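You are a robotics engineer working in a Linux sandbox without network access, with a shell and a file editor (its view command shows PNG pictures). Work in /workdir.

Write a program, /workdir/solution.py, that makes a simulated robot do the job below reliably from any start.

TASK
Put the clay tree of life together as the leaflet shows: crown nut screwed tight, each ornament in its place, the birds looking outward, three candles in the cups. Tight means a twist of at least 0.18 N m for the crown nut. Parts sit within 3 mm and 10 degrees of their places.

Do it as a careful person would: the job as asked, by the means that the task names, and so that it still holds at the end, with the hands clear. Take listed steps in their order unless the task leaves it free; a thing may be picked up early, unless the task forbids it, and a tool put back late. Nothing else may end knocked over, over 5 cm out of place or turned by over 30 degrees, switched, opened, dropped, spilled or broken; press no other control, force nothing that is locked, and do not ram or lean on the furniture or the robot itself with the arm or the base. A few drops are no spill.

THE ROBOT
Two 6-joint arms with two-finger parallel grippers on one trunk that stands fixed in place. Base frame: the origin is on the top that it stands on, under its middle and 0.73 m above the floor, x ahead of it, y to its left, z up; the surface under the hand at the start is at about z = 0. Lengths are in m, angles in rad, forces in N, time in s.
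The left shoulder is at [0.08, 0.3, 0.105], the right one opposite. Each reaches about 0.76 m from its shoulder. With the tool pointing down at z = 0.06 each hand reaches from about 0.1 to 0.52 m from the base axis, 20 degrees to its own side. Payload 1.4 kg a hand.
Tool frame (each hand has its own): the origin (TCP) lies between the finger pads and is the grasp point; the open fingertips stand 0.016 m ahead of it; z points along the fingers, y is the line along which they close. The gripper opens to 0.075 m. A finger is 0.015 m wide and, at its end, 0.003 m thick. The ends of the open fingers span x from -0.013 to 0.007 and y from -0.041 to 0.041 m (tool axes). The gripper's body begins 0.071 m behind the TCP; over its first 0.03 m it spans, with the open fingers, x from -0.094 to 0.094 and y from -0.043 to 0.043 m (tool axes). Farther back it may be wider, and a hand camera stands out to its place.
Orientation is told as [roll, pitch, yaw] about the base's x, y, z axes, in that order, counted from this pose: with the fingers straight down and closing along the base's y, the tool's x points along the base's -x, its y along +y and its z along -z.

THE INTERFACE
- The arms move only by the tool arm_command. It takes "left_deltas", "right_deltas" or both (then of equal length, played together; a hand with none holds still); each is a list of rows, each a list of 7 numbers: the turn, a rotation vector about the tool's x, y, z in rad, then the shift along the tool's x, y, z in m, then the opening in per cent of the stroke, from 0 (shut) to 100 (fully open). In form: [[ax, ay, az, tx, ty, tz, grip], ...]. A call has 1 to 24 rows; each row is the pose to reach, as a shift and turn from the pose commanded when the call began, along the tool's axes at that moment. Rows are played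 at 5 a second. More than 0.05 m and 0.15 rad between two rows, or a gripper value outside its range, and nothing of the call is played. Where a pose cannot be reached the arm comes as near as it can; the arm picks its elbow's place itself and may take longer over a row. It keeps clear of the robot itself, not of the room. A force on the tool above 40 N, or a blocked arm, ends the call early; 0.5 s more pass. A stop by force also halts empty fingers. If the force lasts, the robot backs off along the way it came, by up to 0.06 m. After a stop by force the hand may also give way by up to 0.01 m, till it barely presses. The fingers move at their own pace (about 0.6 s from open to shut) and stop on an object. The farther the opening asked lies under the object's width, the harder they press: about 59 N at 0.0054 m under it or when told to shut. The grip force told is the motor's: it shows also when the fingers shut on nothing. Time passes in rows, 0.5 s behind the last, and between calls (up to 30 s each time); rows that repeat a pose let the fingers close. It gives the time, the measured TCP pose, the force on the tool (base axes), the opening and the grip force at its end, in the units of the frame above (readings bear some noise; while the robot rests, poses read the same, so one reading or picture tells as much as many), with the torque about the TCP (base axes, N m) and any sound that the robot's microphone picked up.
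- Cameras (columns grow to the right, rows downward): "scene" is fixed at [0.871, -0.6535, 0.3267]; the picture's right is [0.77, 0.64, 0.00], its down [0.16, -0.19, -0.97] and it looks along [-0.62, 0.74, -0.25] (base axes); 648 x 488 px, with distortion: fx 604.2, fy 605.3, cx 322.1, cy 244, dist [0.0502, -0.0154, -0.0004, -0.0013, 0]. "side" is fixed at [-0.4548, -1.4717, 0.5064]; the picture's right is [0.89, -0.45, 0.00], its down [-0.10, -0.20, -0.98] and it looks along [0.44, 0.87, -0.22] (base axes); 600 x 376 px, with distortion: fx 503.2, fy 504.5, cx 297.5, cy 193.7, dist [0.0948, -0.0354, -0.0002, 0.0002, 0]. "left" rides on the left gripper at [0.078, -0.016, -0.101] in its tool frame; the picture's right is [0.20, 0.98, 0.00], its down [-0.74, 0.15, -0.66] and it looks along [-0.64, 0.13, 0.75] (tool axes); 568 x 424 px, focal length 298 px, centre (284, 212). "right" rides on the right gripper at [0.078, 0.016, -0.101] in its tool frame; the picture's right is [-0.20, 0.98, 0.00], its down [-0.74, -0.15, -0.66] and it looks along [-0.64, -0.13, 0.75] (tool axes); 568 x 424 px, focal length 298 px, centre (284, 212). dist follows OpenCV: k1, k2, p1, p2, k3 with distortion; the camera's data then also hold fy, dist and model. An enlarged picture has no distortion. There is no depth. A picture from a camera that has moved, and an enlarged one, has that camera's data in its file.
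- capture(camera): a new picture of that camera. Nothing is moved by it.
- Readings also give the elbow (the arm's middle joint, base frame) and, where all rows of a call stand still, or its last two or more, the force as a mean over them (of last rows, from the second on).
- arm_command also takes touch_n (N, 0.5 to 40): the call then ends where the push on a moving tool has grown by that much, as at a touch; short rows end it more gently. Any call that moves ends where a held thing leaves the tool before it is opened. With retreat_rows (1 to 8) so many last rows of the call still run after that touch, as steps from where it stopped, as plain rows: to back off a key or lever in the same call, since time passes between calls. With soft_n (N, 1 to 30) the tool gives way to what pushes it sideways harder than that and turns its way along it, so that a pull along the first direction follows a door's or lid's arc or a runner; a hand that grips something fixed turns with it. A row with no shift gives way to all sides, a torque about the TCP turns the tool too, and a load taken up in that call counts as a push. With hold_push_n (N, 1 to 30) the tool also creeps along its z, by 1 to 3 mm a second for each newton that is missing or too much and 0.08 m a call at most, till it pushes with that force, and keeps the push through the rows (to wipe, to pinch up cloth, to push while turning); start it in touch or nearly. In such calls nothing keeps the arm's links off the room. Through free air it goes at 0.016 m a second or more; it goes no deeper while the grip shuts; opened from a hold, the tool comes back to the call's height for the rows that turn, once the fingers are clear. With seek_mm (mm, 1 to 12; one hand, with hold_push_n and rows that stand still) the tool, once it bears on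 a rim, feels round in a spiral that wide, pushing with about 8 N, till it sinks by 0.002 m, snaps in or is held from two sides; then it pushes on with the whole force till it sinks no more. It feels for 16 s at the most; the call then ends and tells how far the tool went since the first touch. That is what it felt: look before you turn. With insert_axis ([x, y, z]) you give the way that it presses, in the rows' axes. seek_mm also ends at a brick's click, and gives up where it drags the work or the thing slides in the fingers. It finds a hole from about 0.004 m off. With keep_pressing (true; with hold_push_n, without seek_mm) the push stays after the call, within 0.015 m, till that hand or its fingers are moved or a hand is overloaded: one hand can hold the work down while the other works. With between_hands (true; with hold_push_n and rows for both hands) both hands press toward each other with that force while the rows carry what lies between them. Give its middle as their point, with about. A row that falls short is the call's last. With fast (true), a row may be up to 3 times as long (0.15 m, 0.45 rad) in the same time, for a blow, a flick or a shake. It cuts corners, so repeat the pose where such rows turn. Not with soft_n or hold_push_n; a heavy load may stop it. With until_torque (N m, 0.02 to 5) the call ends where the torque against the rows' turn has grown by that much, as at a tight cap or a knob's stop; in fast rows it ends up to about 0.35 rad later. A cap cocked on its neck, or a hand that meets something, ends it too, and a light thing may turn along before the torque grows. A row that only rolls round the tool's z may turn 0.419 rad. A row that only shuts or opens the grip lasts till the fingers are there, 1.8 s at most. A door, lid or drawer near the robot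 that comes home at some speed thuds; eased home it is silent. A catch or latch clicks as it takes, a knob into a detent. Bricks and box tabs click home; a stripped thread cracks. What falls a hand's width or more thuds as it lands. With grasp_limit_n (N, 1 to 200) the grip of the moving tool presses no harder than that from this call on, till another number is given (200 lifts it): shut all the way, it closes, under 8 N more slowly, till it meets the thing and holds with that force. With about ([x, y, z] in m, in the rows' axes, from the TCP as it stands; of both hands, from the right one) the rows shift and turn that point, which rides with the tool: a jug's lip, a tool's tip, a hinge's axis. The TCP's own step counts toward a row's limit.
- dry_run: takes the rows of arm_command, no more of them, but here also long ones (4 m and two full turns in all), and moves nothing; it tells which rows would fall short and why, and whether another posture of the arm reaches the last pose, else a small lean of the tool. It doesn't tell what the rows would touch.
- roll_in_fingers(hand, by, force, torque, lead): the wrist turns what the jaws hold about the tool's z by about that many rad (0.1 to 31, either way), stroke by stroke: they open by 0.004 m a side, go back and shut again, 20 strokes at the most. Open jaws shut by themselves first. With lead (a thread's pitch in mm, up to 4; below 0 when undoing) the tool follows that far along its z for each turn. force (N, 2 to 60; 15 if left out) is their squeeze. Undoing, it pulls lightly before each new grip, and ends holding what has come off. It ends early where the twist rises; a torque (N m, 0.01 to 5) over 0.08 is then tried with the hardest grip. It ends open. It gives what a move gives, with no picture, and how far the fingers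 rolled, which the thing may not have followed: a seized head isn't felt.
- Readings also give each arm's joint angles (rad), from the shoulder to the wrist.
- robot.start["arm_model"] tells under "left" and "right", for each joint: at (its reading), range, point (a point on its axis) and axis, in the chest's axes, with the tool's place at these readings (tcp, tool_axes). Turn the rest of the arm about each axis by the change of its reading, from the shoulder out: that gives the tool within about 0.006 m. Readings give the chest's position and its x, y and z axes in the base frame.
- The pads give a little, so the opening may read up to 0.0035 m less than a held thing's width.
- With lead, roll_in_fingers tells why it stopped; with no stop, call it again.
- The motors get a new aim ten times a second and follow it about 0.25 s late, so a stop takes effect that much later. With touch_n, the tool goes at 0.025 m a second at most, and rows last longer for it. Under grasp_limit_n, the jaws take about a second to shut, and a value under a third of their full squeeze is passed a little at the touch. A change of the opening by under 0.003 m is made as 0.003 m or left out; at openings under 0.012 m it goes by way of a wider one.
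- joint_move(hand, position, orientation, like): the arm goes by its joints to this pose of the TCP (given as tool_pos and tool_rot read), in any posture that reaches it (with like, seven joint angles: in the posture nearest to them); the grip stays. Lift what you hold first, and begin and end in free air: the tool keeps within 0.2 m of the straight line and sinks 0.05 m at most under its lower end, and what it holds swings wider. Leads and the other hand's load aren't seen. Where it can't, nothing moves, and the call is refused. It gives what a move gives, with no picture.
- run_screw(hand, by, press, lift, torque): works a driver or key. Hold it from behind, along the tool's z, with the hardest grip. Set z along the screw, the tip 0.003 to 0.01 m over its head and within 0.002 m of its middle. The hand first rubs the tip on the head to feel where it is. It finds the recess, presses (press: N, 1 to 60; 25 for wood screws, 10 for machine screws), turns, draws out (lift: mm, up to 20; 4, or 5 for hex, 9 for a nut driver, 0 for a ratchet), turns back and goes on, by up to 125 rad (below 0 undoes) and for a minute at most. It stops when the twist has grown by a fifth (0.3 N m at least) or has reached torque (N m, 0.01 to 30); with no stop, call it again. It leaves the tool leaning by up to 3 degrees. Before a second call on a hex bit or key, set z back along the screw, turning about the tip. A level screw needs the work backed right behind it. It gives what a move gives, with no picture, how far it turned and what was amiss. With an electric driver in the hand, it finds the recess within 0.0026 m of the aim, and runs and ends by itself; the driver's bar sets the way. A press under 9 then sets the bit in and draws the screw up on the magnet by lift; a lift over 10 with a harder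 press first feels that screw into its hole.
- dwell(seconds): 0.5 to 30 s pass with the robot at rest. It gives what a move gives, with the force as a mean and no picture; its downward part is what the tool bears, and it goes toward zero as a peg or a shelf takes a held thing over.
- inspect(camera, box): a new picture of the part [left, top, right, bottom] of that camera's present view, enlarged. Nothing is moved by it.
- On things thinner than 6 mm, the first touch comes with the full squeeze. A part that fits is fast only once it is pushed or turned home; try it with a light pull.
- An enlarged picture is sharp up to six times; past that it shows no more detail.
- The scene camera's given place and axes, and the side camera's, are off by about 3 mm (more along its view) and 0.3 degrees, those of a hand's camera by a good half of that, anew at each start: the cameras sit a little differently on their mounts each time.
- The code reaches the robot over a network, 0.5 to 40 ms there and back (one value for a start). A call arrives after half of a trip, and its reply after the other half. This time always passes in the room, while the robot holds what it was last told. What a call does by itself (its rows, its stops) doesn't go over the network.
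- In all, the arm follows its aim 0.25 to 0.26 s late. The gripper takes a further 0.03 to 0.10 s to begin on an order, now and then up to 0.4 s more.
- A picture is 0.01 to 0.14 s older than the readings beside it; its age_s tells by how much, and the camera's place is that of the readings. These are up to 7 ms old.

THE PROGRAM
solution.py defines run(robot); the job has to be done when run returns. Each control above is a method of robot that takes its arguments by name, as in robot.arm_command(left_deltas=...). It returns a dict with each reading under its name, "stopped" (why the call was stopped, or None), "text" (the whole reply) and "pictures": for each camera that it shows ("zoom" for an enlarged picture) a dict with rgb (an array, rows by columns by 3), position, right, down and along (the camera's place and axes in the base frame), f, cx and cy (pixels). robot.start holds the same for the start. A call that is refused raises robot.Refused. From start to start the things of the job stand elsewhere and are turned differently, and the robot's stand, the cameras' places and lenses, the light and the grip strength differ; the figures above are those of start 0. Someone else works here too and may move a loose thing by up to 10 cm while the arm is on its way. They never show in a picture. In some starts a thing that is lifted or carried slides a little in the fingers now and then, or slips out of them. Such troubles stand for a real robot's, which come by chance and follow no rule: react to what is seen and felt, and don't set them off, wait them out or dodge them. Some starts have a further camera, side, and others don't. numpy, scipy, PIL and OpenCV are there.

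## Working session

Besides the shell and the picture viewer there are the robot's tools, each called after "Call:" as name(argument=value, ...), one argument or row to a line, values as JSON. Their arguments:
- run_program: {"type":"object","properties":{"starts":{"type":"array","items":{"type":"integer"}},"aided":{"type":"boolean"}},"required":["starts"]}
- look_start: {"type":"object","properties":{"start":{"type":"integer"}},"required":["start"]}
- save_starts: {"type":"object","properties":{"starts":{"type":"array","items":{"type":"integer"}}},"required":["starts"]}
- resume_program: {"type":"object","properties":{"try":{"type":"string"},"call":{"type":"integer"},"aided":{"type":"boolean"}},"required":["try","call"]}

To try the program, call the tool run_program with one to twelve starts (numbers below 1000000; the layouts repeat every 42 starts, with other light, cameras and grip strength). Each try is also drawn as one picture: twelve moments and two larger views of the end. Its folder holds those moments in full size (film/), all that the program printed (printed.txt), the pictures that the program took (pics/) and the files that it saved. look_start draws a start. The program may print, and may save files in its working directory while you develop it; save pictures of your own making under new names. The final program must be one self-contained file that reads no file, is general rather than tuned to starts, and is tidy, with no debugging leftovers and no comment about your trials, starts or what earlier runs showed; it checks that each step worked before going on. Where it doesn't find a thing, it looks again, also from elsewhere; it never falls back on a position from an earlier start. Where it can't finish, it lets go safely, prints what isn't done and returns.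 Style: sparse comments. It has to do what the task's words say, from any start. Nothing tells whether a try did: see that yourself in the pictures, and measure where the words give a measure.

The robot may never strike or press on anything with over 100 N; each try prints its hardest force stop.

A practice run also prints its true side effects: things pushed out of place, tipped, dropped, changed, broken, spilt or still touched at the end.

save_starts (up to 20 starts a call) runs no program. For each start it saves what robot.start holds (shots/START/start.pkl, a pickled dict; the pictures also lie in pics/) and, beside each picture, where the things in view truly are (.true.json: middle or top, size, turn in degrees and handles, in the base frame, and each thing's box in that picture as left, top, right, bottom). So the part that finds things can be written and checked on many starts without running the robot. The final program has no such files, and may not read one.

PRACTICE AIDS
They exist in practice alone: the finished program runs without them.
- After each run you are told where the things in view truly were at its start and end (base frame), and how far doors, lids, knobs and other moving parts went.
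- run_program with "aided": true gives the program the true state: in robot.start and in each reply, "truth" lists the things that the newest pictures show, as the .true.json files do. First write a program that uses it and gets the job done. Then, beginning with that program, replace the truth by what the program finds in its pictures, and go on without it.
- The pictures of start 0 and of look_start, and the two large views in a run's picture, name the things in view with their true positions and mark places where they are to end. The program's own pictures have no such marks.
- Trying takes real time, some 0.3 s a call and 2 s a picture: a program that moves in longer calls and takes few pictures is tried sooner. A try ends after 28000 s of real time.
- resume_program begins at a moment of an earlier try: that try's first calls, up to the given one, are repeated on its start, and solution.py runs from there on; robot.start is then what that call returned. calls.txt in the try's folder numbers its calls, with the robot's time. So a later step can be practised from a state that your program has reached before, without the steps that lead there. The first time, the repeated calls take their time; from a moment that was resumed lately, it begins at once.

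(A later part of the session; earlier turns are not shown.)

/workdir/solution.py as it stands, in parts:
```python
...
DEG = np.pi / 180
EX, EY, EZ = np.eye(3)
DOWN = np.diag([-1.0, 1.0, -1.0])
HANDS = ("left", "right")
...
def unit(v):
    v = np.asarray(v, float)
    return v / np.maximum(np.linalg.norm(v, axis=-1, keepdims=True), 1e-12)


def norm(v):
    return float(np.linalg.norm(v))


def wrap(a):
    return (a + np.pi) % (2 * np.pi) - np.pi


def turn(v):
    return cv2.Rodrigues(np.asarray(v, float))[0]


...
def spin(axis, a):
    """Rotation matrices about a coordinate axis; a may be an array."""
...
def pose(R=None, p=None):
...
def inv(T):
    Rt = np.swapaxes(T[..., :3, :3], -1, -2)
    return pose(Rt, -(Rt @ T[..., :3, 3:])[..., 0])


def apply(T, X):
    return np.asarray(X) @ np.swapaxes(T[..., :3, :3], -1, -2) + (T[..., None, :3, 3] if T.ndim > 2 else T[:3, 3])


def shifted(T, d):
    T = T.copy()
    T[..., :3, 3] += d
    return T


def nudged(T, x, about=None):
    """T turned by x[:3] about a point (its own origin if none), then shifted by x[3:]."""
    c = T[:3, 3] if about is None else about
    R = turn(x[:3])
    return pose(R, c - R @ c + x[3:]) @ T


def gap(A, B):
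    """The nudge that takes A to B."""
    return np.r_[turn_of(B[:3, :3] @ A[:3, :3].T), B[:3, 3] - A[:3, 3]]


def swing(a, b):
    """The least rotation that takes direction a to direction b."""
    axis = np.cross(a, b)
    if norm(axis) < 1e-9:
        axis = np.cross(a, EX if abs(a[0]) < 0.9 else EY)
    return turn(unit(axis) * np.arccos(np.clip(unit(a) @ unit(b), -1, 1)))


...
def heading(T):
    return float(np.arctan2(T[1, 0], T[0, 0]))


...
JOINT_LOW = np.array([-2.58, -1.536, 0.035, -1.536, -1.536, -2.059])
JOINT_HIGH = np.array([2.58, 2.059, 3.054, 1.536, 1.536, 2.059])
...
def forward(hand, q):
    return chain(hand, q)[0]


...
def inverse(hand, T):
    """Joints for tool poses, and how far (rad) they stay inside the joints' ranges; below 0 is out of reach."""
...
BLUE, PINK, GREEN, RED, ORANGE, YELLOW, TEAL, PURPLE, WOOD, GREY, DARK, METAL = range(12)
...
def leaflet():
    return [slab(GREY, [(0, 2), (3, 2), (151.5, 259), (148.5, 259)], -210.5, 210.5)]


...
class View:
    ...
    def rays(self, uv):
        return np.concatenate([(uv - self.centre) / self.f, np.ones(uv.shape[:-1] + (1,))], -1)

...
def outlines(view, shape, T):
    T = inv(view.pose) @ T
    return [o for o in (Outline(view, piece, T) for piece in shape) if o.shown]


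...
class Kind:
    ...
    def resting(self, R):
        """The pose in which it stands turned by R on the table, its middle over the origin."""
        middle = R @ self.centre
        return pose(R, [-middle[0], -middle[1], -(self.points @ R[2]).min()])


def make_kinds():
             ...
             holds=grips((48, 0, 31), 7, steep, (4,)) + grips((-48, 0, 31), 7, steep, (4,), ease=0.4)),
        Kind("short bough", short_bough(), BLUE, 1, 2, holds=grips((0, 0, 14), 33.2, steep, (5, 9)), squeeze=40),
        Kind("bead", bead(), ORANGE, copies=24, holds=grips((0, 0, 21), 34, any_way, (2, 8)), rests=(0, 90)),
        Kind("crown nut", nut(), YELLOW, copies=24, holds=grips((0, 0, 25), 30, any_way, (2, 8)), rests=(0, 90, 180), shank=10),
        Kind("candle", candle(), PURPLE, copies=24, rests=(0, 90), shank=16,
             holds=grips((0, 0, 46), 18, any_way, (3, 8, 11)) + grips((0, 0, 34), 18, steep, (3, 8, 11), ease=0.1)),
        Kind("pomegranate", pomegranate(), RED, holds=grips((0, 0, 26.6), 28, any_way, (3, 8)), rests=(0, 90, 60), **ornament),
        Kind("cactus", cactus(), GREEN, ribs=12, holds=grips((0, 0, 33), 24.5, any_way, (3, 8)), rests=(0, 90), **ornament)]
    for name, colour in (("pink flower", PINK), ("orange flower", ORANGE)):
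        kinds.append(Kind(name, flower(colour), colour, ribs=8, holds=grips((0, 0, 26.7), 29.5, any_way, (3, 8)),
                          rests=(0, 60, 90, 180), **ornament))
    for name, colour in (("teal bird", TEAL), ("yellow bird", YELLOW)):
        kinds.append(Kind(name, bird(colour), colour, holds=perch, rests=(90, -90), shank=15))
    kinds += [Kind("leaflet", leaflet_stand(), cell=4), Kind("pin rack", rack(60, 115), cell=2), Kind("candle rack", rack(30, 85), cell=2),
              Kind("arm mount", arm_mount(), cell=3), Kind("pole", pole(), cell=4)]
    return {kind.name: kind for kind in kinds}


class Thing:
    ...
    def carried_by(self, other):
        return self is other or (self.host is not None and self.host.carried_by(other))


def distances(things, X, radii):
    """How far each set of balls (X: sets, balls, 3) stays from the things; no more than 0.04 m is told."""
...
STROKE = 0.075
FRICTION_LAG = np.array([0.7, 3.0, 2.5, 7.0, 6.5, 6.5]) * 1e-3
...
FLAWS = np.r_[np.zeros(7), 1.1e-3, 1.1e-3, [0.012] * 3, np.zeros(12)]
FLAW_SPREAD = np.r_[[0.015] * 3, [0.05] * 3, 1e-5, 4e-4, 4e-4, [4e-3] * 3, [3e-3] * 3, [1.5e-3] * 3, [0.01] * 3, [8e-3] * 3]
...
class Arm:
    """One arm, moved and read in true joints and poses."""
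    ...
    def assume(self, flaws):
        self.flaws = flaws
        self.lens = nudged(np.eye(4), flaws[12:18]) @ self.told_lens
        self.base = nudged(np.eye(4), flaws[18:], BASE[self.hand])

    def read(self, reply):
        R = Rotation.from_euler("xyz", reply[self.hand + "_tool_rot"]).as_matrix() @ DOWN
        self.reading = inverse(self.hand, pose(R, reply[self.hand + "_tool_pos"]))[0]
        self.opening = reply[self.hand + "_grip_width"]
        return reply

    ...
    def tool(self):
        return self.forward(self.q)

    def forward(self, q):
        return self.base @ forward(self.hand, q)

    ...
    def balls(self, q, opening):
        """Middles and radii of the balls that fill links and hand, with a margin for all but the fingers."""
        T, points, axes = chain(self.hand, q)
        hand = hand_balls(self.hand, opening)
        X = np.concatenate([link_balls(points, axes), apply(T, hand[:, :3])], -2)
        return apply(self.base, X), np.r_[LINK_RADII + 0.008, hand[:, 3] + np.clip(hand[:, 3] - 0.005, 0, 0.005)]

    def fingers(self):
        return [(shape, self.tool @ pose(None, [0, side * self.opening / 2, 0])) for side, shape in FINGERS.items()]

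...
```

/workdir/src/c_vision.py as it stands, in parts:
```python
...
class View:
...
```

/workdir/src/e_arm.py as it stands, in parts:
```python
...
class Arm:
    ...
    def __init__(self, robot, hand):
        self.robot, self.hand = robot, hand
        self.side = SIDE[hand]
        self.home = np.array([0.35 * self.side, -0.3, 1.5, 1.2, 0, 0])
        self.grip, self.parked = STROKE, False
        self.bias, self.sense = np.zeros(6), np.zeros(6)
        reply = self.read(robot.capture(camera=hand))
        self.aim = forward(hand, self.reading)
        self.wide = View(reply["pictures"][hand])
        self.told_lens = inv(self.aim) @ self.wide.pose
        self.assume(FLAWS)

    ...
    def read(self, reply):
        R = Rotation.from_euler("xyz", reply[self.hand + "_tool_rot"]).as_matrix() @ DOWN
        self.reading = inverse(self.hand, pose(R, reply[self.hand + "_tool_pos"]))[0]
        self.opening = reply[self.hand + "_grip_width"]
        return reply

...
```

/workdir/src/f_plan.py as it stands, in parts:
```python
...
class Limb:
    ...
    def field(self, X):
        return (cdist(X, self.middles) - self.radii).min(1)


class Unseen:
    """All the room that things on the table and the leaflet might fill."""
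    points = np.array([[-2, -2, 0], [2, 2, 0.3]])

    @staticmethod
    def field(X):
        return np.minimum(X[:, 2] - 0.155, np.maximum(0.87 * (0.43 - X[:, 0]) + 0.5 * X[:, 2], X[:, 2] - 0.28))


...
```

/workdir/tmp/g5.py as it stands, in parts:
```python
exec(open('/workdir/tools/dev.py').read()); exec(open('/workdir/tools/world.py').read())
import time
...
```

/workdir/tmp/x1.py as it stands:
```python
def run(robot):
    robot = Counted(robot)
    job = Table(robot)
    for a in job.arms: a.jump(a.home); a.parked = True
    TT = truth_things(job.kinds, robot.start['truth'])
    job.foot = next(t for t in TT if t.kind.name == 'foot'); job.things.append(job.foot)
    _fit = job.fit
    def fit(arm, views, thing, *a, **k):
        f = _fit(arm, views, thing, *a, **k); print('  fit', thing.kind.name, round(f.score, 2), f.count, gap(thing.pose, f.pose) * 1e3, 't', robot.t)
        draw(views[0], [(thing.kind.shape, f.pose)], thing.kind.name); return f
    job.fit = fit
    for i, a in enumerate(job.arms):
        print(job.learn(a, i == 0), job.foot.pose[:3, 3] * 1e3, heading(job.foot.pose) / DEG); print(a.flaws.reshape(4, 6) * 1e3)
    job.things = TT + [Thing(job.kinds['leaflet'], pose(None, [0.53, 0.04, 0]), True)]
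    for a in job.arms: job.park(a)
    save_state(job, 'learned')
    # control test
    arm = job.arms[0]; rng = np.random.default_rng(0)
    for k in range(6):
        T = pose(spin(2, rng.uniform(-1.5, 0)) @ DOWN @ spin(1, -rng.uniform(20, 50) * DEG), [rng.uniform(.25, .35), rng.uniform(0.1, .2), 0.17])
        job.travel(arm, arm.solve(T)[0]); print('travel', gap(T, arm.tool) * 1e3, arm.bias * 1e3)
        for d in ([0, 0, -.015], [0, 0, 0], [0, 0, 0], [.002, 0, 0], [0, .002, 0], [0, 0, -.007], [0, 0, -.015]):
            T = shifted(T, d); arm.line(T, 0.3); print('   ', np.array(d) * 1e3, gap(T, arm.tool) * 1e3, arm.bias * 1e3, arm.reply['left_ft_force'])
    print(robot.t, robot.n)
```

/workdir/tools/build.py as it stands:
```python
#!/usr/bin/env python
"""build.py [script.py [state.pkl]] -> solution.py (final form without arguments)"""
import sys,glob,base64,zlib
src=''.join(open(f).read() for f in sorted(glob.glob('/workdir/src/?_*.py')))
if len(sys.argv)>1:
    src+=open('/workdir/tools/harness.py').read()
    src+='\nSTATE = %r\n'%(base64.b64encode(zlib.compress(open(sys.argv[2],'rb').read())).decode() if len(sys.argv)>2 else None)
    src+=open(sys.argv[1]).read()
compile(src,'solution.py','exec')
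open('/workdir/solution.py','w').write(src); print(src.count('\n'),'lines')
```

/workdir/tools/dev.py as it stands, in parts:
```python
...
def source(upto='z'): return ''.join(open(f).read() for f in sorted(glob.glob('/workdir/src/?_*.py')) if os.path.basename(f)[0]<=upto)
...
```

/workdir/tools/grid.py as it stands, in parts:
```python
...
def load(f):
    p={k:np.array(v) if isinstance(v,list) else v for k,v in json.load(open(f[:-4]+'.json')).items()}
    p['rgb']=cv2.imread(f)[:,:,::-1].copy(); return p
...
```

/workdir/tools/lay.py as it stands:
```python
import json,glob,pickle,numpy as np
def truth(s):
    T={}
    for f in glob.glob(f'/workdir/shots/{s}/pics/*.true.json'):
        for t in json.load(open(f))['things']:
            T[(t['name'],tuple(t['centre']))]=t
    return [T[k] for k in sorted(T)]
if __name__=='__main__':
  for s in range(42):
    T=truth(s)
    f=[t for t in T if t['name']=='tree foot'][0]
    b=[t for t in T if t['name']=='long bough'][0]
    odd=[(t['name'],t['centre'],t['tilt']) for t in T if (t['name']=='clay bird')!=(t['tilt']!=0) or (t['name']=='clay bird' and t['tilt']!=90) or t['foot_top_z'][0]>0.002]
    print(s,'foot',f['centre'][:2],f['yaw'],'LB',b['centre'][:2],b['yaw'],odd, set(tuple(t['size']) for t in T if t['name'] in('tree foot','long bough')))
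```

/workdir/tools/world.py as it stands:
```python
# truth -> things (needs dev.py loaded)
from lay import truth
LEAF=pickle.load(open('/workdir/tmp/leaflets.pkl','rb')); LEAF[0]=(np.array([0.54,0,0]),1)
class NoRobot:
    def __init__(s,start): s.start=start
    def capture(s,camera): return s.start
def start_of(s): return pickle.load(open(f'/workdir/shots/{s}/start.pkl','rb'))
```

Call:
run_program(
  starts=[35],
  aided=true,
)

```text
start 35: the program crashed; ended at 1 s after 1 calls; force stops 0; side effects: none; picture: runs/012_start35/film.png
truly, at the start (base frame, m): tree foot middle [0.307, 0.025, 0.075], turned -89.0 degrees; long bough middle [0.475, 0.262, 0.031], turned -95.0 degrees; trunk bead middle [0.459, -0.274, 0.018], turned -9.0 degrees; short bough middle [0.439, -0.109, 0.021], turned -166.0 degrees; clay cactus middle [0.135, 0.194, 0.026], turned -169.0 degrees; clay pomegranate middle [0.268, 0.424, 0.02], turned -46.0 degrees; clay flower middle [0.465, -0.015, 0.016], turned -59.0 degrees; clay bird middle [0.34, 0.454, 0.007], turned -121.0 degrees; clay bird middle [0.153, 0.317, 0.007], turned -143.0 degrees; clay flower middle [0.38, 0.209, 0.016], turned -171.0 degrees; clay cactus middle [0.4, 0.344, 0.026], turned 34.0 degrees; clay pomegranate middle [0.172, 0.336, 0.02], turned -19.0 degrees; purple candle middle [0.553, -0.252, 0.034], turned 141.0 degrees; purple candle middle [0.185, 0.048, 0.034], turned -27.0 degrees; purple candle middle [0.174, -0.383, 0.034], turned 48.0 degrees; crown nut middle [0.2, -0.13, 0.017], turned -4.0 degrees
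truly, at the end (base frame, m): tree foot middle [0.307, 0.025, 0.075], turned -89.0 degrees; long bough middle [0.475, 0.262, 0.031], turned -95.0 degrees; trunk bead middle [0.459, -0.274, 0.018], turned -9.0 degrees; short bough middle [0.439, -0.109, 0.021], turned -166.0 degrees; clay cactus middle [0.135, 0.194, 0.026], turned -169.0 degrees; clay pomegranate middle [0.268, 0.424, 0.02], turned -46.0 degrees; clay flower middle [0.465, -0.015, 0.016], turned -59.0 degrees; clay bird middle [0.34, 0.454, 0.007], turned -121.0 degrees; clay bird middle [0.153, 0.317, 0.007], turned -143.0 degrees; clay flower middle [0.38, 0.209, 0.016], turned -171.0 degrees; clay cactus middle [0.4, 0.344, 0.026], turned 34.0 degrees; clay pomegranate middle [0.172, 0.336, 0.02], turned -19.0 degrees; purple candle middle [0.553, -0.252, 0.034], turned 141.0 degrees; purple candle middle [0.185, 0.048, 0.034], turned -27.0 degrees; purple candle middle [0.174, -0.383, 0.034], turned 48.0 degrees; crown nut middle [0.2, -0.13, 0.017], turned -4.0 degrees
Traceback (most recent call last):
  File "solution.py", line 1145, in run
    job = Table(robot)
  File "solution.py", line 1014, in __init__
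    self.arms = [Arm(robot, hand) for hand in HANDS]
                 ~~~^^^^^^^^^^^^^
  File "solution.py", line 739, in __init__
    reply = self.read(robot.capture(camera=hand))
  File "solution.py", line 751, in read
    R = Rotation.from_euler("xyz", reply[self.hand + "_tool_rot"]).as_matrix() @ DOWN
                                   ~~~~~^^^^^^^^^^^^^^^^^^^^^^^^^
KeyError: 'left_tool_rot'
```

```bash
cd /workdir && python - <<'EOF'
s=open('src/e_arm.py').read()
s=s.replace('''        reply = self.read(robot.capture(camera=hand))
''','''        self.reply = self.read(robot.start)
''').replace('''View(reply["pictures"][hand])''','''View(robot.capture(camera=hand)["pictures"][hand])''')
open('src/e_arm.py','w').write(s)
s=open('tools/world.py').read()
s=s.replace("def capture(s,camera): return s.start","def capture(s,camera): return s.start")
open('tools/world.py','w').write(s)
EOF
python tools/build.py tmp/x1.py
```

```text
1166 lines
```

Call:
run_program(
  starts=[35],
  aided=true,
)

```text
start 35: the program crashed; ended at 7 s after 6 calls; force stops 0; side effects: none; picture: runs/013_start35/film.png
truly, at the start (base frame, m): tree foot middle [0.307, 0.025, 0.075], turned -89.0 degrees; long bough middle [0.475, 0.262, 0.031], turned -95.0 degrees; trunk bead middle [0.459, -0.274, 0.018], turned -9.0 degrees; short bough middle [0.439, -0.109, 0.021], turned -166.0 degrees; clay cactus middle [0.135, 0.194, 0.026], turned -169.0 degrees; clay pomegranate middle [0.268, 0.424, 0.02], turned -46.0 degrees; clay flower middle [0.465, -0.015, 0.016], turned -59.0 degrees; clay bird middle [0.34, 0.454, 0.007], turned -121.0 degrees; clay bird middle [0.153, 0.317, 0.007], turned -143.0 degrees; clay flower middle [0.38, 0.209, 0.016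], turned -171.0 degrees; clay cactus middle [0.4, 0.344, 0.026], turned 34.0 degrees; clay pomegranate middle [0.172, 0.336, 0.02], turned -19.0 degrees; purple candle middle [0.553, -0.252, 0.034], turned 141.0 degrees; purple candle middle [0.185, 0.048, 0.034], turned -27.0 degrees; purple candle middle [0.174, -0.383, 0.034], turned 48.0 degrees; crown nut middle [0.2, -0.13, 0.017], turned -4.0 degrees
truly, at the end (base frame, m): tree foot middle [0.307, 0.025, 0.075], turned -89.0 degrees; long bough middle [0.475, 0.262, 0.031], turned -95.0 degrees; trunk bead middle [0.459, -0.274, 0.018], turned -9.0 degrees; short bough middle [0.439, -0.109, 0.021], turned -166.0 degrees; clay cactus middle [0.135, 0.194, 0.026], turned -169.0 degrees; clay pomegranate middle [0.268, 0.424, 0.02], turned -46.0 degrees; clay flower middle [0.465, -0.015, 0.016], turned -59.0 degrees; clay bird middle [0.34, 0.454, 0.007], turned -121.0 degrees; clay bird middle [0.153, 0.317, 0.007], turned -143.0 degrees; clay flower middle [0.38, 0.209, 0.016], turned -171.0 degrees; clay cactus middle [0.4, 0.344, 0.026], turned 34.0 degrees; clay pomegranate middle [0.172, 0.336, 0.02], turned -19.0 degrees; purple candle middle [0.553, -0.252, 0.034], turned 141.0 degrees; purple candle middle [0.185, 0.048, 0.034], turned -27.0 degrees; purple candle middle [0.174, -0.383, 0.034], turned 48.0 degrees; crown nut middle [0.2, -0.13, 0.017], turned -4.0 degrees
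Traceback (most recent call last):
  File "solution.py", line 1155, in run
    print(job.learn(a, i == 0), job.foot.pose[:3, 3] * 1e3, heading(job.foot.pose) / DEG); print(a.flaws.reshape(4, 6) * 1e3)
          ~~~~~~~~~^^^^^^^^^^^
  File "solution.py", line 1090, in learn
    fit = self.fit(arm, [view], foot, information(0.12, 0.04), (35, 25, 16, 10, 6, 4, 2, 1))
  File "solution.py", line 1151, in fit
    f = _fit(arm, views, thing, *a, **k); print('  fit', thing.kind.name, round(f.score, 2), f.count, gap(thing.pose, f.pose) * 1e3, 't', robot.t)
  File "solution.py", line 1067, in fit
    near = [t for t in self.things if t is not thing and t.kind.colour is not None
                                                         ^^^^^^^^^^^^^
AttributeError: type object 'Unseen' has no attribute 'colour'
```

```bash
cd /workdir && python - <<'EOF'
s=open('src/f_plan.py').read()
s=s.replace('''    points = np.array([[-2, -2, 0], [2, 2, 0.3]])
''','''    name, colour, points = "unseen", None, np.array([[-2, -2, 0], [2, 2, 0.3]])
''')
open('src/f_plan.py','w').write(s)
EOF
cat > tools/fake.py <<'EOF'
# kinematic stand-in for the robot, for logic tests. exec after the solution's source.
import pickle,sys
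sys.path.insert(0,'/workdir/tools')
from lay import truth as _truth
_RGB={BLUE:(50,65,140),PINK:(200,55,105),GREEN:(45,115,55),RED:(180,45,38),ORANGE:(215,85,30),YELLOW:(200,180,50),TEAL:(50,135,140),PURPLE:(105,45,150),WOOD:(205,170,115),GREY:(215,215,210),DARK:(35,35,35),METAL:(130,125,115)}
_N={'tree foot':'foot','long bough':'long bough','short bough':'short bough','clay pomegranate':'pomegranate','clay cactus':'cactus','clay flower':['pink flower','orange flower'],'clay bird':['teal bird','yellow bird'],'purple candle':'candle','trunk bead':'bead','crown nut':'crown nut'}
def fake_things(K,s):
    import os
    f=f'/workdir/worlds/{s}.pkl'
    if os.path.exists(f): return [Thing(K[n],T,K[n].colour is None) for n,T in pickle.load(open(f,'rb'))]
    LEAF=pickle.load(open('/workdir/tmp/leaflets.pkl','rb')); LEAF[0]=(np.array([0.54,0,0]),1); LEAF[13]=(np.array([0.54,-0.3,0]),1)
    out=[]; rng=np.random.default_rng(s); cnt={}
    for t in _truth(s):
        n=_N[t['name']]
        if isinstance(n,list): cnt[t['name']]=i=cnt.get(t['name'],s)+1; n=n[i%2]
        k=K[n]; R=spin(2,t['yaw']*DEG)@spin(0,t['tilt']*DEG*(rng.choice([-1,1]) if 'bird' in n else 1))
        out.append(Thing(k,shifted(k.resting(R),[*t['centre'][:2],0])))
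    return out+[Thing(K['leaflet'],pose(None,[*LEAF[s][0][:2],0]),True)]
class Fake:
    class Refused(Exception): pass
    def __init__(f,s,K,seed=0,quiet=False,slip=0.0,shove=0.0):
        f.rng=np.random.default_rng(1000*seed+s); f.K=K; f.things=fake_things(K,s); S=pickle.load(open(f'/workdir/shots/{s}/start.pkl','rb'))
        f.t=0; f.calls=0; f.pics=0; f.arm={}; f.hits=[]; f.events=[]; f.slip=slip; f.shove=shove; f.turned=0
        class NR:
            start=S
            def capture(_,camera): return S
        for h in HANDS:
            a=Arm(NR(),h); a.assume(FLAWS+FLAW_SPREAD*f.rng.normal(size=24)*np.r_[[.5]*3,[.8]*3,[.5]*18]); a.cmd=forward(h,a.reading); a.held=None; f.arm[h]=a
        f.scene=View(S['pictures']['scene'])
        f.start=f.reply(); f.start['pictures']={c:f.capture(c)['pictures'][c] for c in ('left','right','scene')}; f.start['truth']=_truth(s)
    def reply(f,stopped=None):
        r=dict(stopped=stopped,text='',time_s=f.t); f.calls+=1
        for h,a in f.arm.items():
            T=forward(h,a.reading); r[h+'_tool_pos']=T[:3,3].round(4).tolist(); r[h+'_tool_rot']=Rotation.from_matrix(T[:3,:3]@DOWN).as_euler('xyz').round(3).tolist()
            r[h+'_grip_width']=a.opening; r[h+'_ft_force']=r[h+'_mean force']=[0,0,0]; r[h+'_wrist_torque']=[0,0,0]; r[h+'_gripper_force']=0
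        return r
    def render(f,camera,box=None):
        f.pics+=1
        a=f.arm.get(camera); v0=a.wide if a else f.scene; told=forward(camera,a.reading)@a.told_lens if a else v0.pose; true=a.tool@a.lens if a else v0.pose
        z=1 if box is None else v0.size[0]/(box[2]-box[0]); c=v0.centre if box is None else (v0.centre-box[:2])*z
        w,h=v0.size; pic=dict(rgb=np.zeros((h//2,w//2,3)),position=told[:3,3],right=told[:3,0],down=told[:3,1],along=told[:3,2],f=v0.f*z/2,cx=c[0]/2,cy=c[1]/2)
        v=View(pic,true); rays=v.rays(np.stack(np.meshgrid(np.arange(w//2)+.5,np.arange(h//2)+.5),-1)).astype(np.float32)
        im=np.zeros((h//2,w//2,3),np.float32)+(170,122,78); near=np.zeros(im.shape[:2],np.float32)
        for sh,T in [(leaflet() if t.kind.name=='leaflet' else t.kind.shape,t.pose) for t in f.things]+(a.fingers() if a else []):
            for o in outlines(v,sh,T):
                if not o.whole and o.colour!=DARK: continue
                m=np.zeros(near.shape,np.uint8); cv2.fillConvexPoly(m,np.clip((o.polygon-.5)*8,-1e6,1e6).round().astype(np.int32),1,shift=3); i=np.nonzero(m)
                if not len(i[0]): continue
                d=(rays[i]@o.front.astype(np.float32)).min(1); k=(d>near[i])&(d>(rays[i]@o.back.astype(np.float32)).max(1)); i=(i[0][k],i[1][k]); near[i]=d[k]; im[i]=_RGB[o.colour]
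        im=cv2.resize(im,(int(w),int(h)),interpolation=cv2.INTER_LINEAR)
        return dict(pic,rgb=im.astype(np.uint8),f=v0.f*z,cx=c[0],cy=c[1],**({} if a else dict(dist=[0]*5,fy=v0.f*z)))
    def capture(f,camera): return dict(pictures={camera:f.render(camera)})
    def inspect(f,camera,box): return dict(pictures={'zoom':f.render(camera,np.array(box,float))})
    def dwell(f,seconds): f.t+=seconds; return f.reply()
    def carry(f,thing,T):
        D=T@inv(thing.pose)
        for t in f.things:
            if t.carried_by(thing): t.pose=D@t.pose
    def seats(f,thing):
        for t in f.things:
            n=t.kind.name
            if t is thing or t.carried_by(thing): continue
            m=thing.kind.name
            if m in('long bough','bead','short bough','crown nut'):
                if n=='foot': yield t,t.pose@pose(None,[0,0,{'long bough':.0514,'bead':.0774,'short bough':.1134,'crown nut':.1394}[m]])
            elif m=='candle':
                for p in {'long bough':[(.135,0,.038),(-.135,0,.038)],'crown nut':[(0,0,.018)]}.get(n,[]): yield t,t.pose@pose(None,p)
            elif m!='foot':
                for p in {'foot':[(x,y,.0219) for x in(-.036,.036) for y in(-.041,.041)],'long bough':[(.09,0,.0188),(-.09,0,.0188)],'short bough':[(.052,0,.0265),(-.052,0,.0265)]}.get(n,[]): yield t,t.pose@pose(None,p)
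    def release(f,a,dropped=False):
        t=a.held[0]; a.held=None; t.host=None
        for host,S in f.seats(t):
            e=t.pose[:3,3]-S[:3,3]
            if norm(e[:2])<0.003 and -0.006<e[2]<(0.1 if t.kind.name in('long bough','bead','short bough') else 0.012) and t.pose[2,2]>0.97:
                yaw=heading(t.pose)
                if 'bough' in t.kind.name: yaw=heading(S)+np.clip(wrap(2*(yaw-heading(S)))/2,-.15,.15)+(np.pi if abs(wrap(yaw-heading(S)))>1.6 else 0)
                f.carry(t,pose(spin(2,yaw),S[:3,3])); t.host=host; f.events.append(('seated',t.kind.name,(e*1e3).round(1).tolist())); return
        low=apply(t.pose,t.kind.points)[:,2].min(); c=t.centre
        if low>0.01: f.events.append(('DROP',t.kind.name,round(low,3))); c=c+f.rng.normal(size=3)*0.02*(t.kind.radius<0.05)
        else: f.events.append(('table',t.kind.name,round(low,4)))
        up=t.pose[2,:3]; k=t.kind
        if k.round and k.shank>0.012 and (low>0.01 or up[2]<0.999): u=unit([up[0]+1e-3,up[1],0])*.98+[0,0,-.1 if up[2]<0 else .1]
        elif 'bird' in k.name: u=EY*np.sign(up[1]+1e-9)
        else: u=EZ if up[2]>0.7 else unit([up[0],up[1],0])
        R=swing(t.pose[:3,:3]@unit(u),EZ)@t.pose[:3,:3]; f.carry(t,shifted(k.resting(R),[c[0],c[1],0]))
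    def go(f,a,T,grip=None):
        q,room=inverse(a.hand,T); q=np.clip(q,JOINT_LOW,JOINT_HIGH); lag=FRICTION_LAG; q=q+f.rng.normal(size=6)*6e-4*(np.abs(T-a.cmd).max()>1e-9); a.cmd=T
        a.reading=np.clip(a.reading,q-lag,q+lag); stop=None
        if a.held:
            t,G=a.held; before=heading(t.pose); f.carry(t,a.tool@G)
            if t.kind.name=='crown nut' and t.host: f.turned+=wrap(before-heading(t.pose))
            if f.rng.random()<f.slip and a.tool[2,3]>0.06:
                if f.rng.random()<0.3: f.release(a,True); a.opening=0; stop='the held thing left the tool'
                else: a.held=(t,nudged(G,f.rng.normal(size=6)*[0,.08,0,.002,0,.002],np.zeros(3))); f.events.append(('slid',t.kind.name))
        elif grip and f.rng.random()<f.shove:
            t=min([t for t in f.things if not t.fixed and t.host is None],key=lambda t:norm(t.centre-a.tool[:3,3]))
            for _ in range(20):
                P=nudged(t.pose,np.r_[0,0,f.rng.normal()*.3,f.rng.uniform(-.07,.07,2),0]); X=apply(P,t.kind.balls)
                if norm(t.centre-a.tool[:3,3])>0.1 and 0.1<P[0,3]<0.5 and distances([u for u in f.things if not u.carried_by(t)],X[None],0.)[0]>0.015: f.carry(t,P); f.events.append(('shoved',t.kind.name)); break
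        if grip is not None:
            w=grip*STROKE/100
            if a.held and w>a.opening+0.001: f.release(a)
            if not a.held and w<a.opening:
                for t in f.things:
                    if t.fixed: continue
                    X=apply(inv(a.tool)@t.pose,t.kind.field.skin); k=(X[:,2]<0.016)&(X[:,2]>-0.02)&(X[:,0]<0.007)&(X[:,0]>-0.006-(0.016-X[:,2])*0.76)&(np.abs(X[:,1])<a.opening/2+.001)
                    if k.sum()>3 and np.ptp(X[k,1])>w:
                        w=np.ptp(X[k,1])-0.001; off=(X[k,1].max()+X[k,1].min())/2
                        if t.host is None: f.carry(t,shifted(t.pose,-off*a.tool[:3,1]))
                        a.held=(t,inv(a.tool)@t.pose); f.events.append(('grip',t.kind.name,round(off*1e3,1))); break
            if not a.held or w>a.opening-0.1: a.opening=max(w,a.opening) if (a.held and grip==0 and w==0) else w
        others=[t for t in f.things if not(a.held and t.carried_by(a.held[0]))]
        X,r=a.balls(a.q,a.opening); r=r-np.where(r>0.006,0.005,0)
        for t in others:
            d=distances([t],X[None],r)[0]
            if d<-0.0015: f.hits.append((round(f.t,1),a.hand,t.kind.name,round(d,4)))
        if (X[:,2]-r).min()<-0.002: f.hits.append((round(f.t,1),a.hand,'table',round((X[:,2]-r).min(),4)))
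        return stop
    def arm_command(f,left_deltas=None,right_deltas=None,**kw):
        stop=None
        for h,rows in (('left',left_deltas),('right',right_deltas)):
            if rows is None: continue
            a=f.arm[h]; rows=np.array(rows); T0=a.cmd; P=[np.eye(4)]+[pose(turn(r[:3]),r[3:6]) for r in rows]
            if not 1<=len(rows)<=24 or any(norm(gap(A,B)[:3])>(0.45 if kw.get('fast') else 0.15) or norm(gap(A,B)[3:])>(0.15 if kw.get('fast') else 0.05) for A,B in zip(P,P[1:])): raise f.Refused('row too long')
            for D,r in zip(P[1:],rows):
                f.t+=0.2; stop=f.go(a,T0@D,r[6])
                if stop: break
        f.t+=0.5; return f.reply(stop)
    def joint_move(f,hand,position,orientation,like=None):
        f.t+=2.5; f.go(f.arm[hand],pose(Rotation.from_euler('xyz',orientation).as_matrix()@DOWN,position)); return f.reply()
EOF
cat > tools/offline.py <<'EOF'
"""offline.py start [seed slip shove]: runs solution.py on the stand-in"""
import sys,os,time,shutil
os.environ['OMP_NUM_THREADS']=os.environ['OPENBLAS_NUM_THREADS']='1'
s=int(sys.argv[1]); d=f'/workdir/tmp/off{s}'; shutil.rmtree(d,ignore_errors=True); os.makedirs(d); os.chdir(d)
exec(compile(open('/workdir/solution.py').read(),'/workdir/solution.py','exec')); exec(compile(open('/workdir/tools/fake.py').read(),'/workdir/tools/fake.py','exec'))
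_a=[float(v) for v in sys.argv[2:]]+[0,0,0]
FAKE=Fake(s,make_kinds(),int(_a[0]),slip=_a[1],shove=_a[2]); _t=time.time()
run(FAKE)
print('EVENTS',FAKE.events); print('HITS',len(FAKE.hits),FAKE.hits[:8]); print('start',s,'sim',round(FAKE.t),'calls',FAKE.calls,'pics',FAKE.pics,'real',round(time.time()-_t))
EOF
python tools/build.py tmp/x1.py && python tools/offline.py 35 2>&1 | cut -c1-170 | head -60
```

```text
1166 lines
  fit foot 0.92 413 [-69.4 -19.8   0.9  12.6 -13.1  21.1] t 8.700000000000001
  fit foot 0.91 397 [-16.6   1.9   0.5  -0.6  -4.9   2.4] t 17.699999999999974
  fit foot 0.9 398 [-2.2 -3.6  2.4  0.8  0.3 -0.1] t 20.999999999999964
  fit foot 0.91 396 [ 1.9 -0.3  0.7  0.1  0.3  0.2] t 25.29999999999995
  fit foot 0.91 441 [-0.6  0.2 -0.2  0.1 -0.2 -0.1] t 28.79999999999994
  fit foot 0.91 399 [-0.5 -0.7  0.7  0.1  0.  -0. ] t 32.69999999999993
  fit foot 0.92 401 [-0.4 -0.4  0.3  0.   0.2  0. ] t 35.99999999999997
True [312.6  32.4   0. ] -88.4643141585136
[[-0.   4.9  6.6 32.3 57.6 -2.1]
 [-0.   1.1  1.1 12.5 11.6 12. ]
 [ 2.8  0.3  0.1 -0.5 -0.7  0.2]
 [ 4.7 -3.8 -0.  -0.  -0.  -4.1]]
  fit foot 0.89 318 [-22.4  56.9 -62.1 -30.1 -15.2  -3.8] t 44.200000000000074
  fit foot 0.91 391 [-1.5  0.1 -0.4  1.6 -5.   3.2] t 50.80000000000015
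  fit foot 0.91 440 [-4.8  1.1  1.  -1.1 -1.4 -1.1] t 53.10000000000018
  fit foot 0.91 444 [-0.1  1.4 -0.5 -0.5  0.9 -0.7] t 62.7000000000003
  fit foot 0.91 405 [ 1.2 -0.5 -0.4 -0.2  0.1  0.2] t 65.60000000000034
  fit foot 0.91 453 [-1.1  0.3  0.2  0.  -0.7 -0.1] t 72.80000000000042
  fit foot 0.9 398 [ 1.3 -0.9 -0.5 -0.2  0.1  0.1] t 78.8000000000005
True [312.6  32.4   0. ] -88.46432276770227
[[  1.  -12.3   7.1 -47.3 -15.   69. ]
 [ -0.    1.1   1.1  12.1  10.9  11.9]
 [ -1.5   2.6  -0.2   0.4  -0.2   0.5]
 [  3.9   5.7   0.5   9.3   7.   -0.2]]
travel [-0.6 -0.7  0.4  0.1 -0.2 -0. ] [ 0.2  0.2 -0.4  1.4 -0.3 -0.5]
    [  0.   0. -15.] [ 1.2  0.6 -0.1 -0.2  0.2 -0. ] [ 0.5  0.1 -0.2  0.5 -0.4 -0.3] [0, 0, 0]
    [0. 0. 0.] [ 0.7 -0.3  0.9  0.1  0.2 -0.1] [ 0.4  0.2 -0.6  0.8 -0.8 -0.5] [0, 0, 0]
    [0. 0. 0.] [-0.1  0.1  1.4  0.1  0.2 -0.2] [ 0.1  0.3 -0.8  0.9 -0.3 -0.8] [0, 0, 0]
    [2. 0. 0.] [-1.  -0.9  0.5  0.6 -0.   0.5] [-1.1 -0.   0.5  1.2  0.1 -0.1] [0, 0, 0]
    [0. 2. 0.] [ 0.1 -0.1 -1.  -0.2 -0.2 -0.1] [-0.3 -0.1  0.4  0.8 -0.1 -0.2] [0, 0, 0]
    [ 0.  0. -7.] [ 0.6  0.7 -0.  -0.3  0.2 -0.2] [-0.2  0.2 -0.2  0.5 -0.1 -0.4] [0, 0, 0]
    [  0.   0. -15.] [-0.1  1.3 -2.4 -0.3 -0.2 -0.1] [ 0.1  0.1 -0.2  0.5  1.1  0.5] [0, 0, 0]
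travel [-0.1 -1.2  1.7  0.1  0.2  0.2] [ 0.1  0.5 -0.2  0.9  0.  -0. ]
    [  0.   0. -15.] [ 1.6  0.4  1.2 -0.1  0.3  0. ] [ 0.1  0.3  0.3 -0.1 -0.3 -0.1] [0, 0, 0]
    [0. 0. 0.] [ 1.4 -0.5  1.2  0.   0.3 -0.3] [ 0.1  0.5 -0.6  0.5 -0.4  0.1] [0, 0, 0]
    [0. 0. 0.] [ 0.3 -2.2  0.4  0.3  0.1  0.6] [ 0.1  0.7 -0.   0.4  0.   0.4] [0, 0, 0]
    [2. 0. 0.] [ 0.2  1.2 -0.2 -0.  -0.1 -0.4] [ 0.   0.  -0.2  0.6  0.4  0.3] [0, 0, 0]
    [0. 2. 0.] [-0.  -0.3  1.5  0.2  0.3 -0.1] [-0.8  0.1 -0.6  0.3  0.2  0.2] [0, 0, 0]
    [ 0.  0. -7.] [-0.  -0.2 -1.4 -0.1 -0.3  0.2] [-0.  -0.  -0.1  0.4  0.3  0.4] [0, 0, 0]
    [  0.   0. -15.] [ 0.2  0.8 -0.4 -0.1  0.1 -0. ] [-0.4 -0.   0.2 -0.2  0.5  0.3] [0, 0, 0]
travel [ 0.8  1.  -0.8 -0.1  0.  -0.2] [-0.5 -0.6  0.6 -0.8  1.   0.8]
    [  0.   0. -15.] [-0.6 -1.7 -2.  -0.3 -0.   0.1] [-0.2  1.  -0.9  0.4  0.9  1.1] [0, 0, 0]
    [0. 0. 0.] [ 0.7 -0.1 -1.   0.5 -0.2 -0.2] [-0.6 -0.7 -0.2  0.1  0.8  1.2] [0, 0, 0]
    [0. 0. 0.] [-1.2 -2.4 -2.   0.1 -0.3  0.5] [-0.3  0.  -0.4  0.8  0.9  1.1] [0, 0, 0]
    [2. 0. 0.] [ 0.2  0.4  1.2 -0.  -0.   0.2] [ 0.1 -0.2  0.4 -0.   0.   0.2] [0, 0, 0]
    [0. 2. 0.] [-0.9 -1.1  1.   0.2  0.   0.2] [-0.1  0.1  0.1  0.5 -0.3 -0.2] [0, 0, 0]
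    [ 0.  0. -7.] [ 0.4  0.6 -1.  -0.2  0.1 -0.2] [-0.2  0.2 -0.3  0.4  0.3  0.3] [0, 0, 0]
    [  0.   0. -15.] [ 0.9  0.3 -2.3  0.  -0.3 -0.4] [ 0.  -0.8 -0.4  1.2  0.2  0.8] [0, 0, 0]
travel [-0.4 -0.1  0.3 -0.2 -0.   0.6] [ 0.3 -0.5  0.9 -0.   0.2  0.3]
    [  0.   0. -15.] [-0.3 -0.2  1.3 -0.3 -0.   0. ] [ 0.6  0.1  0.3  0.2 -0.1 -0.7] [0, 0, 0]
    [0. 0. 0.] [-0.3 -0.2  2.3  0.1  0.2 -0.1] [ 0.2  0.3 -0.1  0.5 -0.1 -0.5] [0, 0, 0]
    [0. 0. 0.] [-0.3 -0.2  0.3 -0.2 -0.3 -0.1] [ 0.9  0.3 -0.3  0.5  0.  -0.4] [0, 0, 0]
    [2. 0. 0.] [ 2.1 -1.2  2.3  0.6  0.8  0. ] [-0.3 -0.2  0.2  0.2 -0.7 -0.2] [0, 0, 0]
    [0. 2. 0.] [ 0.4  0.6 -1.3 -0.3  0.  -0.2] [-0.1  0.1 -0.6  0.4 -0.4  0.4] [0, 0, 0]
    [ 0.  0. -7.] [-0.6  0.8 -1.6 -0.2 -0.1  0.1] [ 0.   0.1 -0.3  0.1  0.3  0.5] [0, 0, 0]
    [  0.   0. -15.] [-0.5  0.9 -1.6 -0.1 -0.   0.1] [-0.   0.2 -0.  -0.1  0.3  0.5] [0, 0, 0]
travel [ 0.8 -0.4  1.5  0.1  0.1  0. ] [ 0.3 -0.2  0.2 -0.2 -1.  -0.4]
    [  0.   0. -15.] [-0.9 -1.1  1.3  0.2  0.1  0.1] [-0.1  0.1  0.1  0.7 -0.2 -0.3] [0, 0, 0]
    [0. 0. 0.] [-0.9 -1.1  1.3  0.2 -0.   0.2] [-0.2 -0.1  0.5  0.4 -0.3 -0.5] [0, 0, 0]
    [0. 0. 0.] [-0.9 -1.1  1.3  0.1 -0.   0.1] [-0.   0.1  0.3  0.6 -0.5 -0.6] [0, 0, 0]
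```

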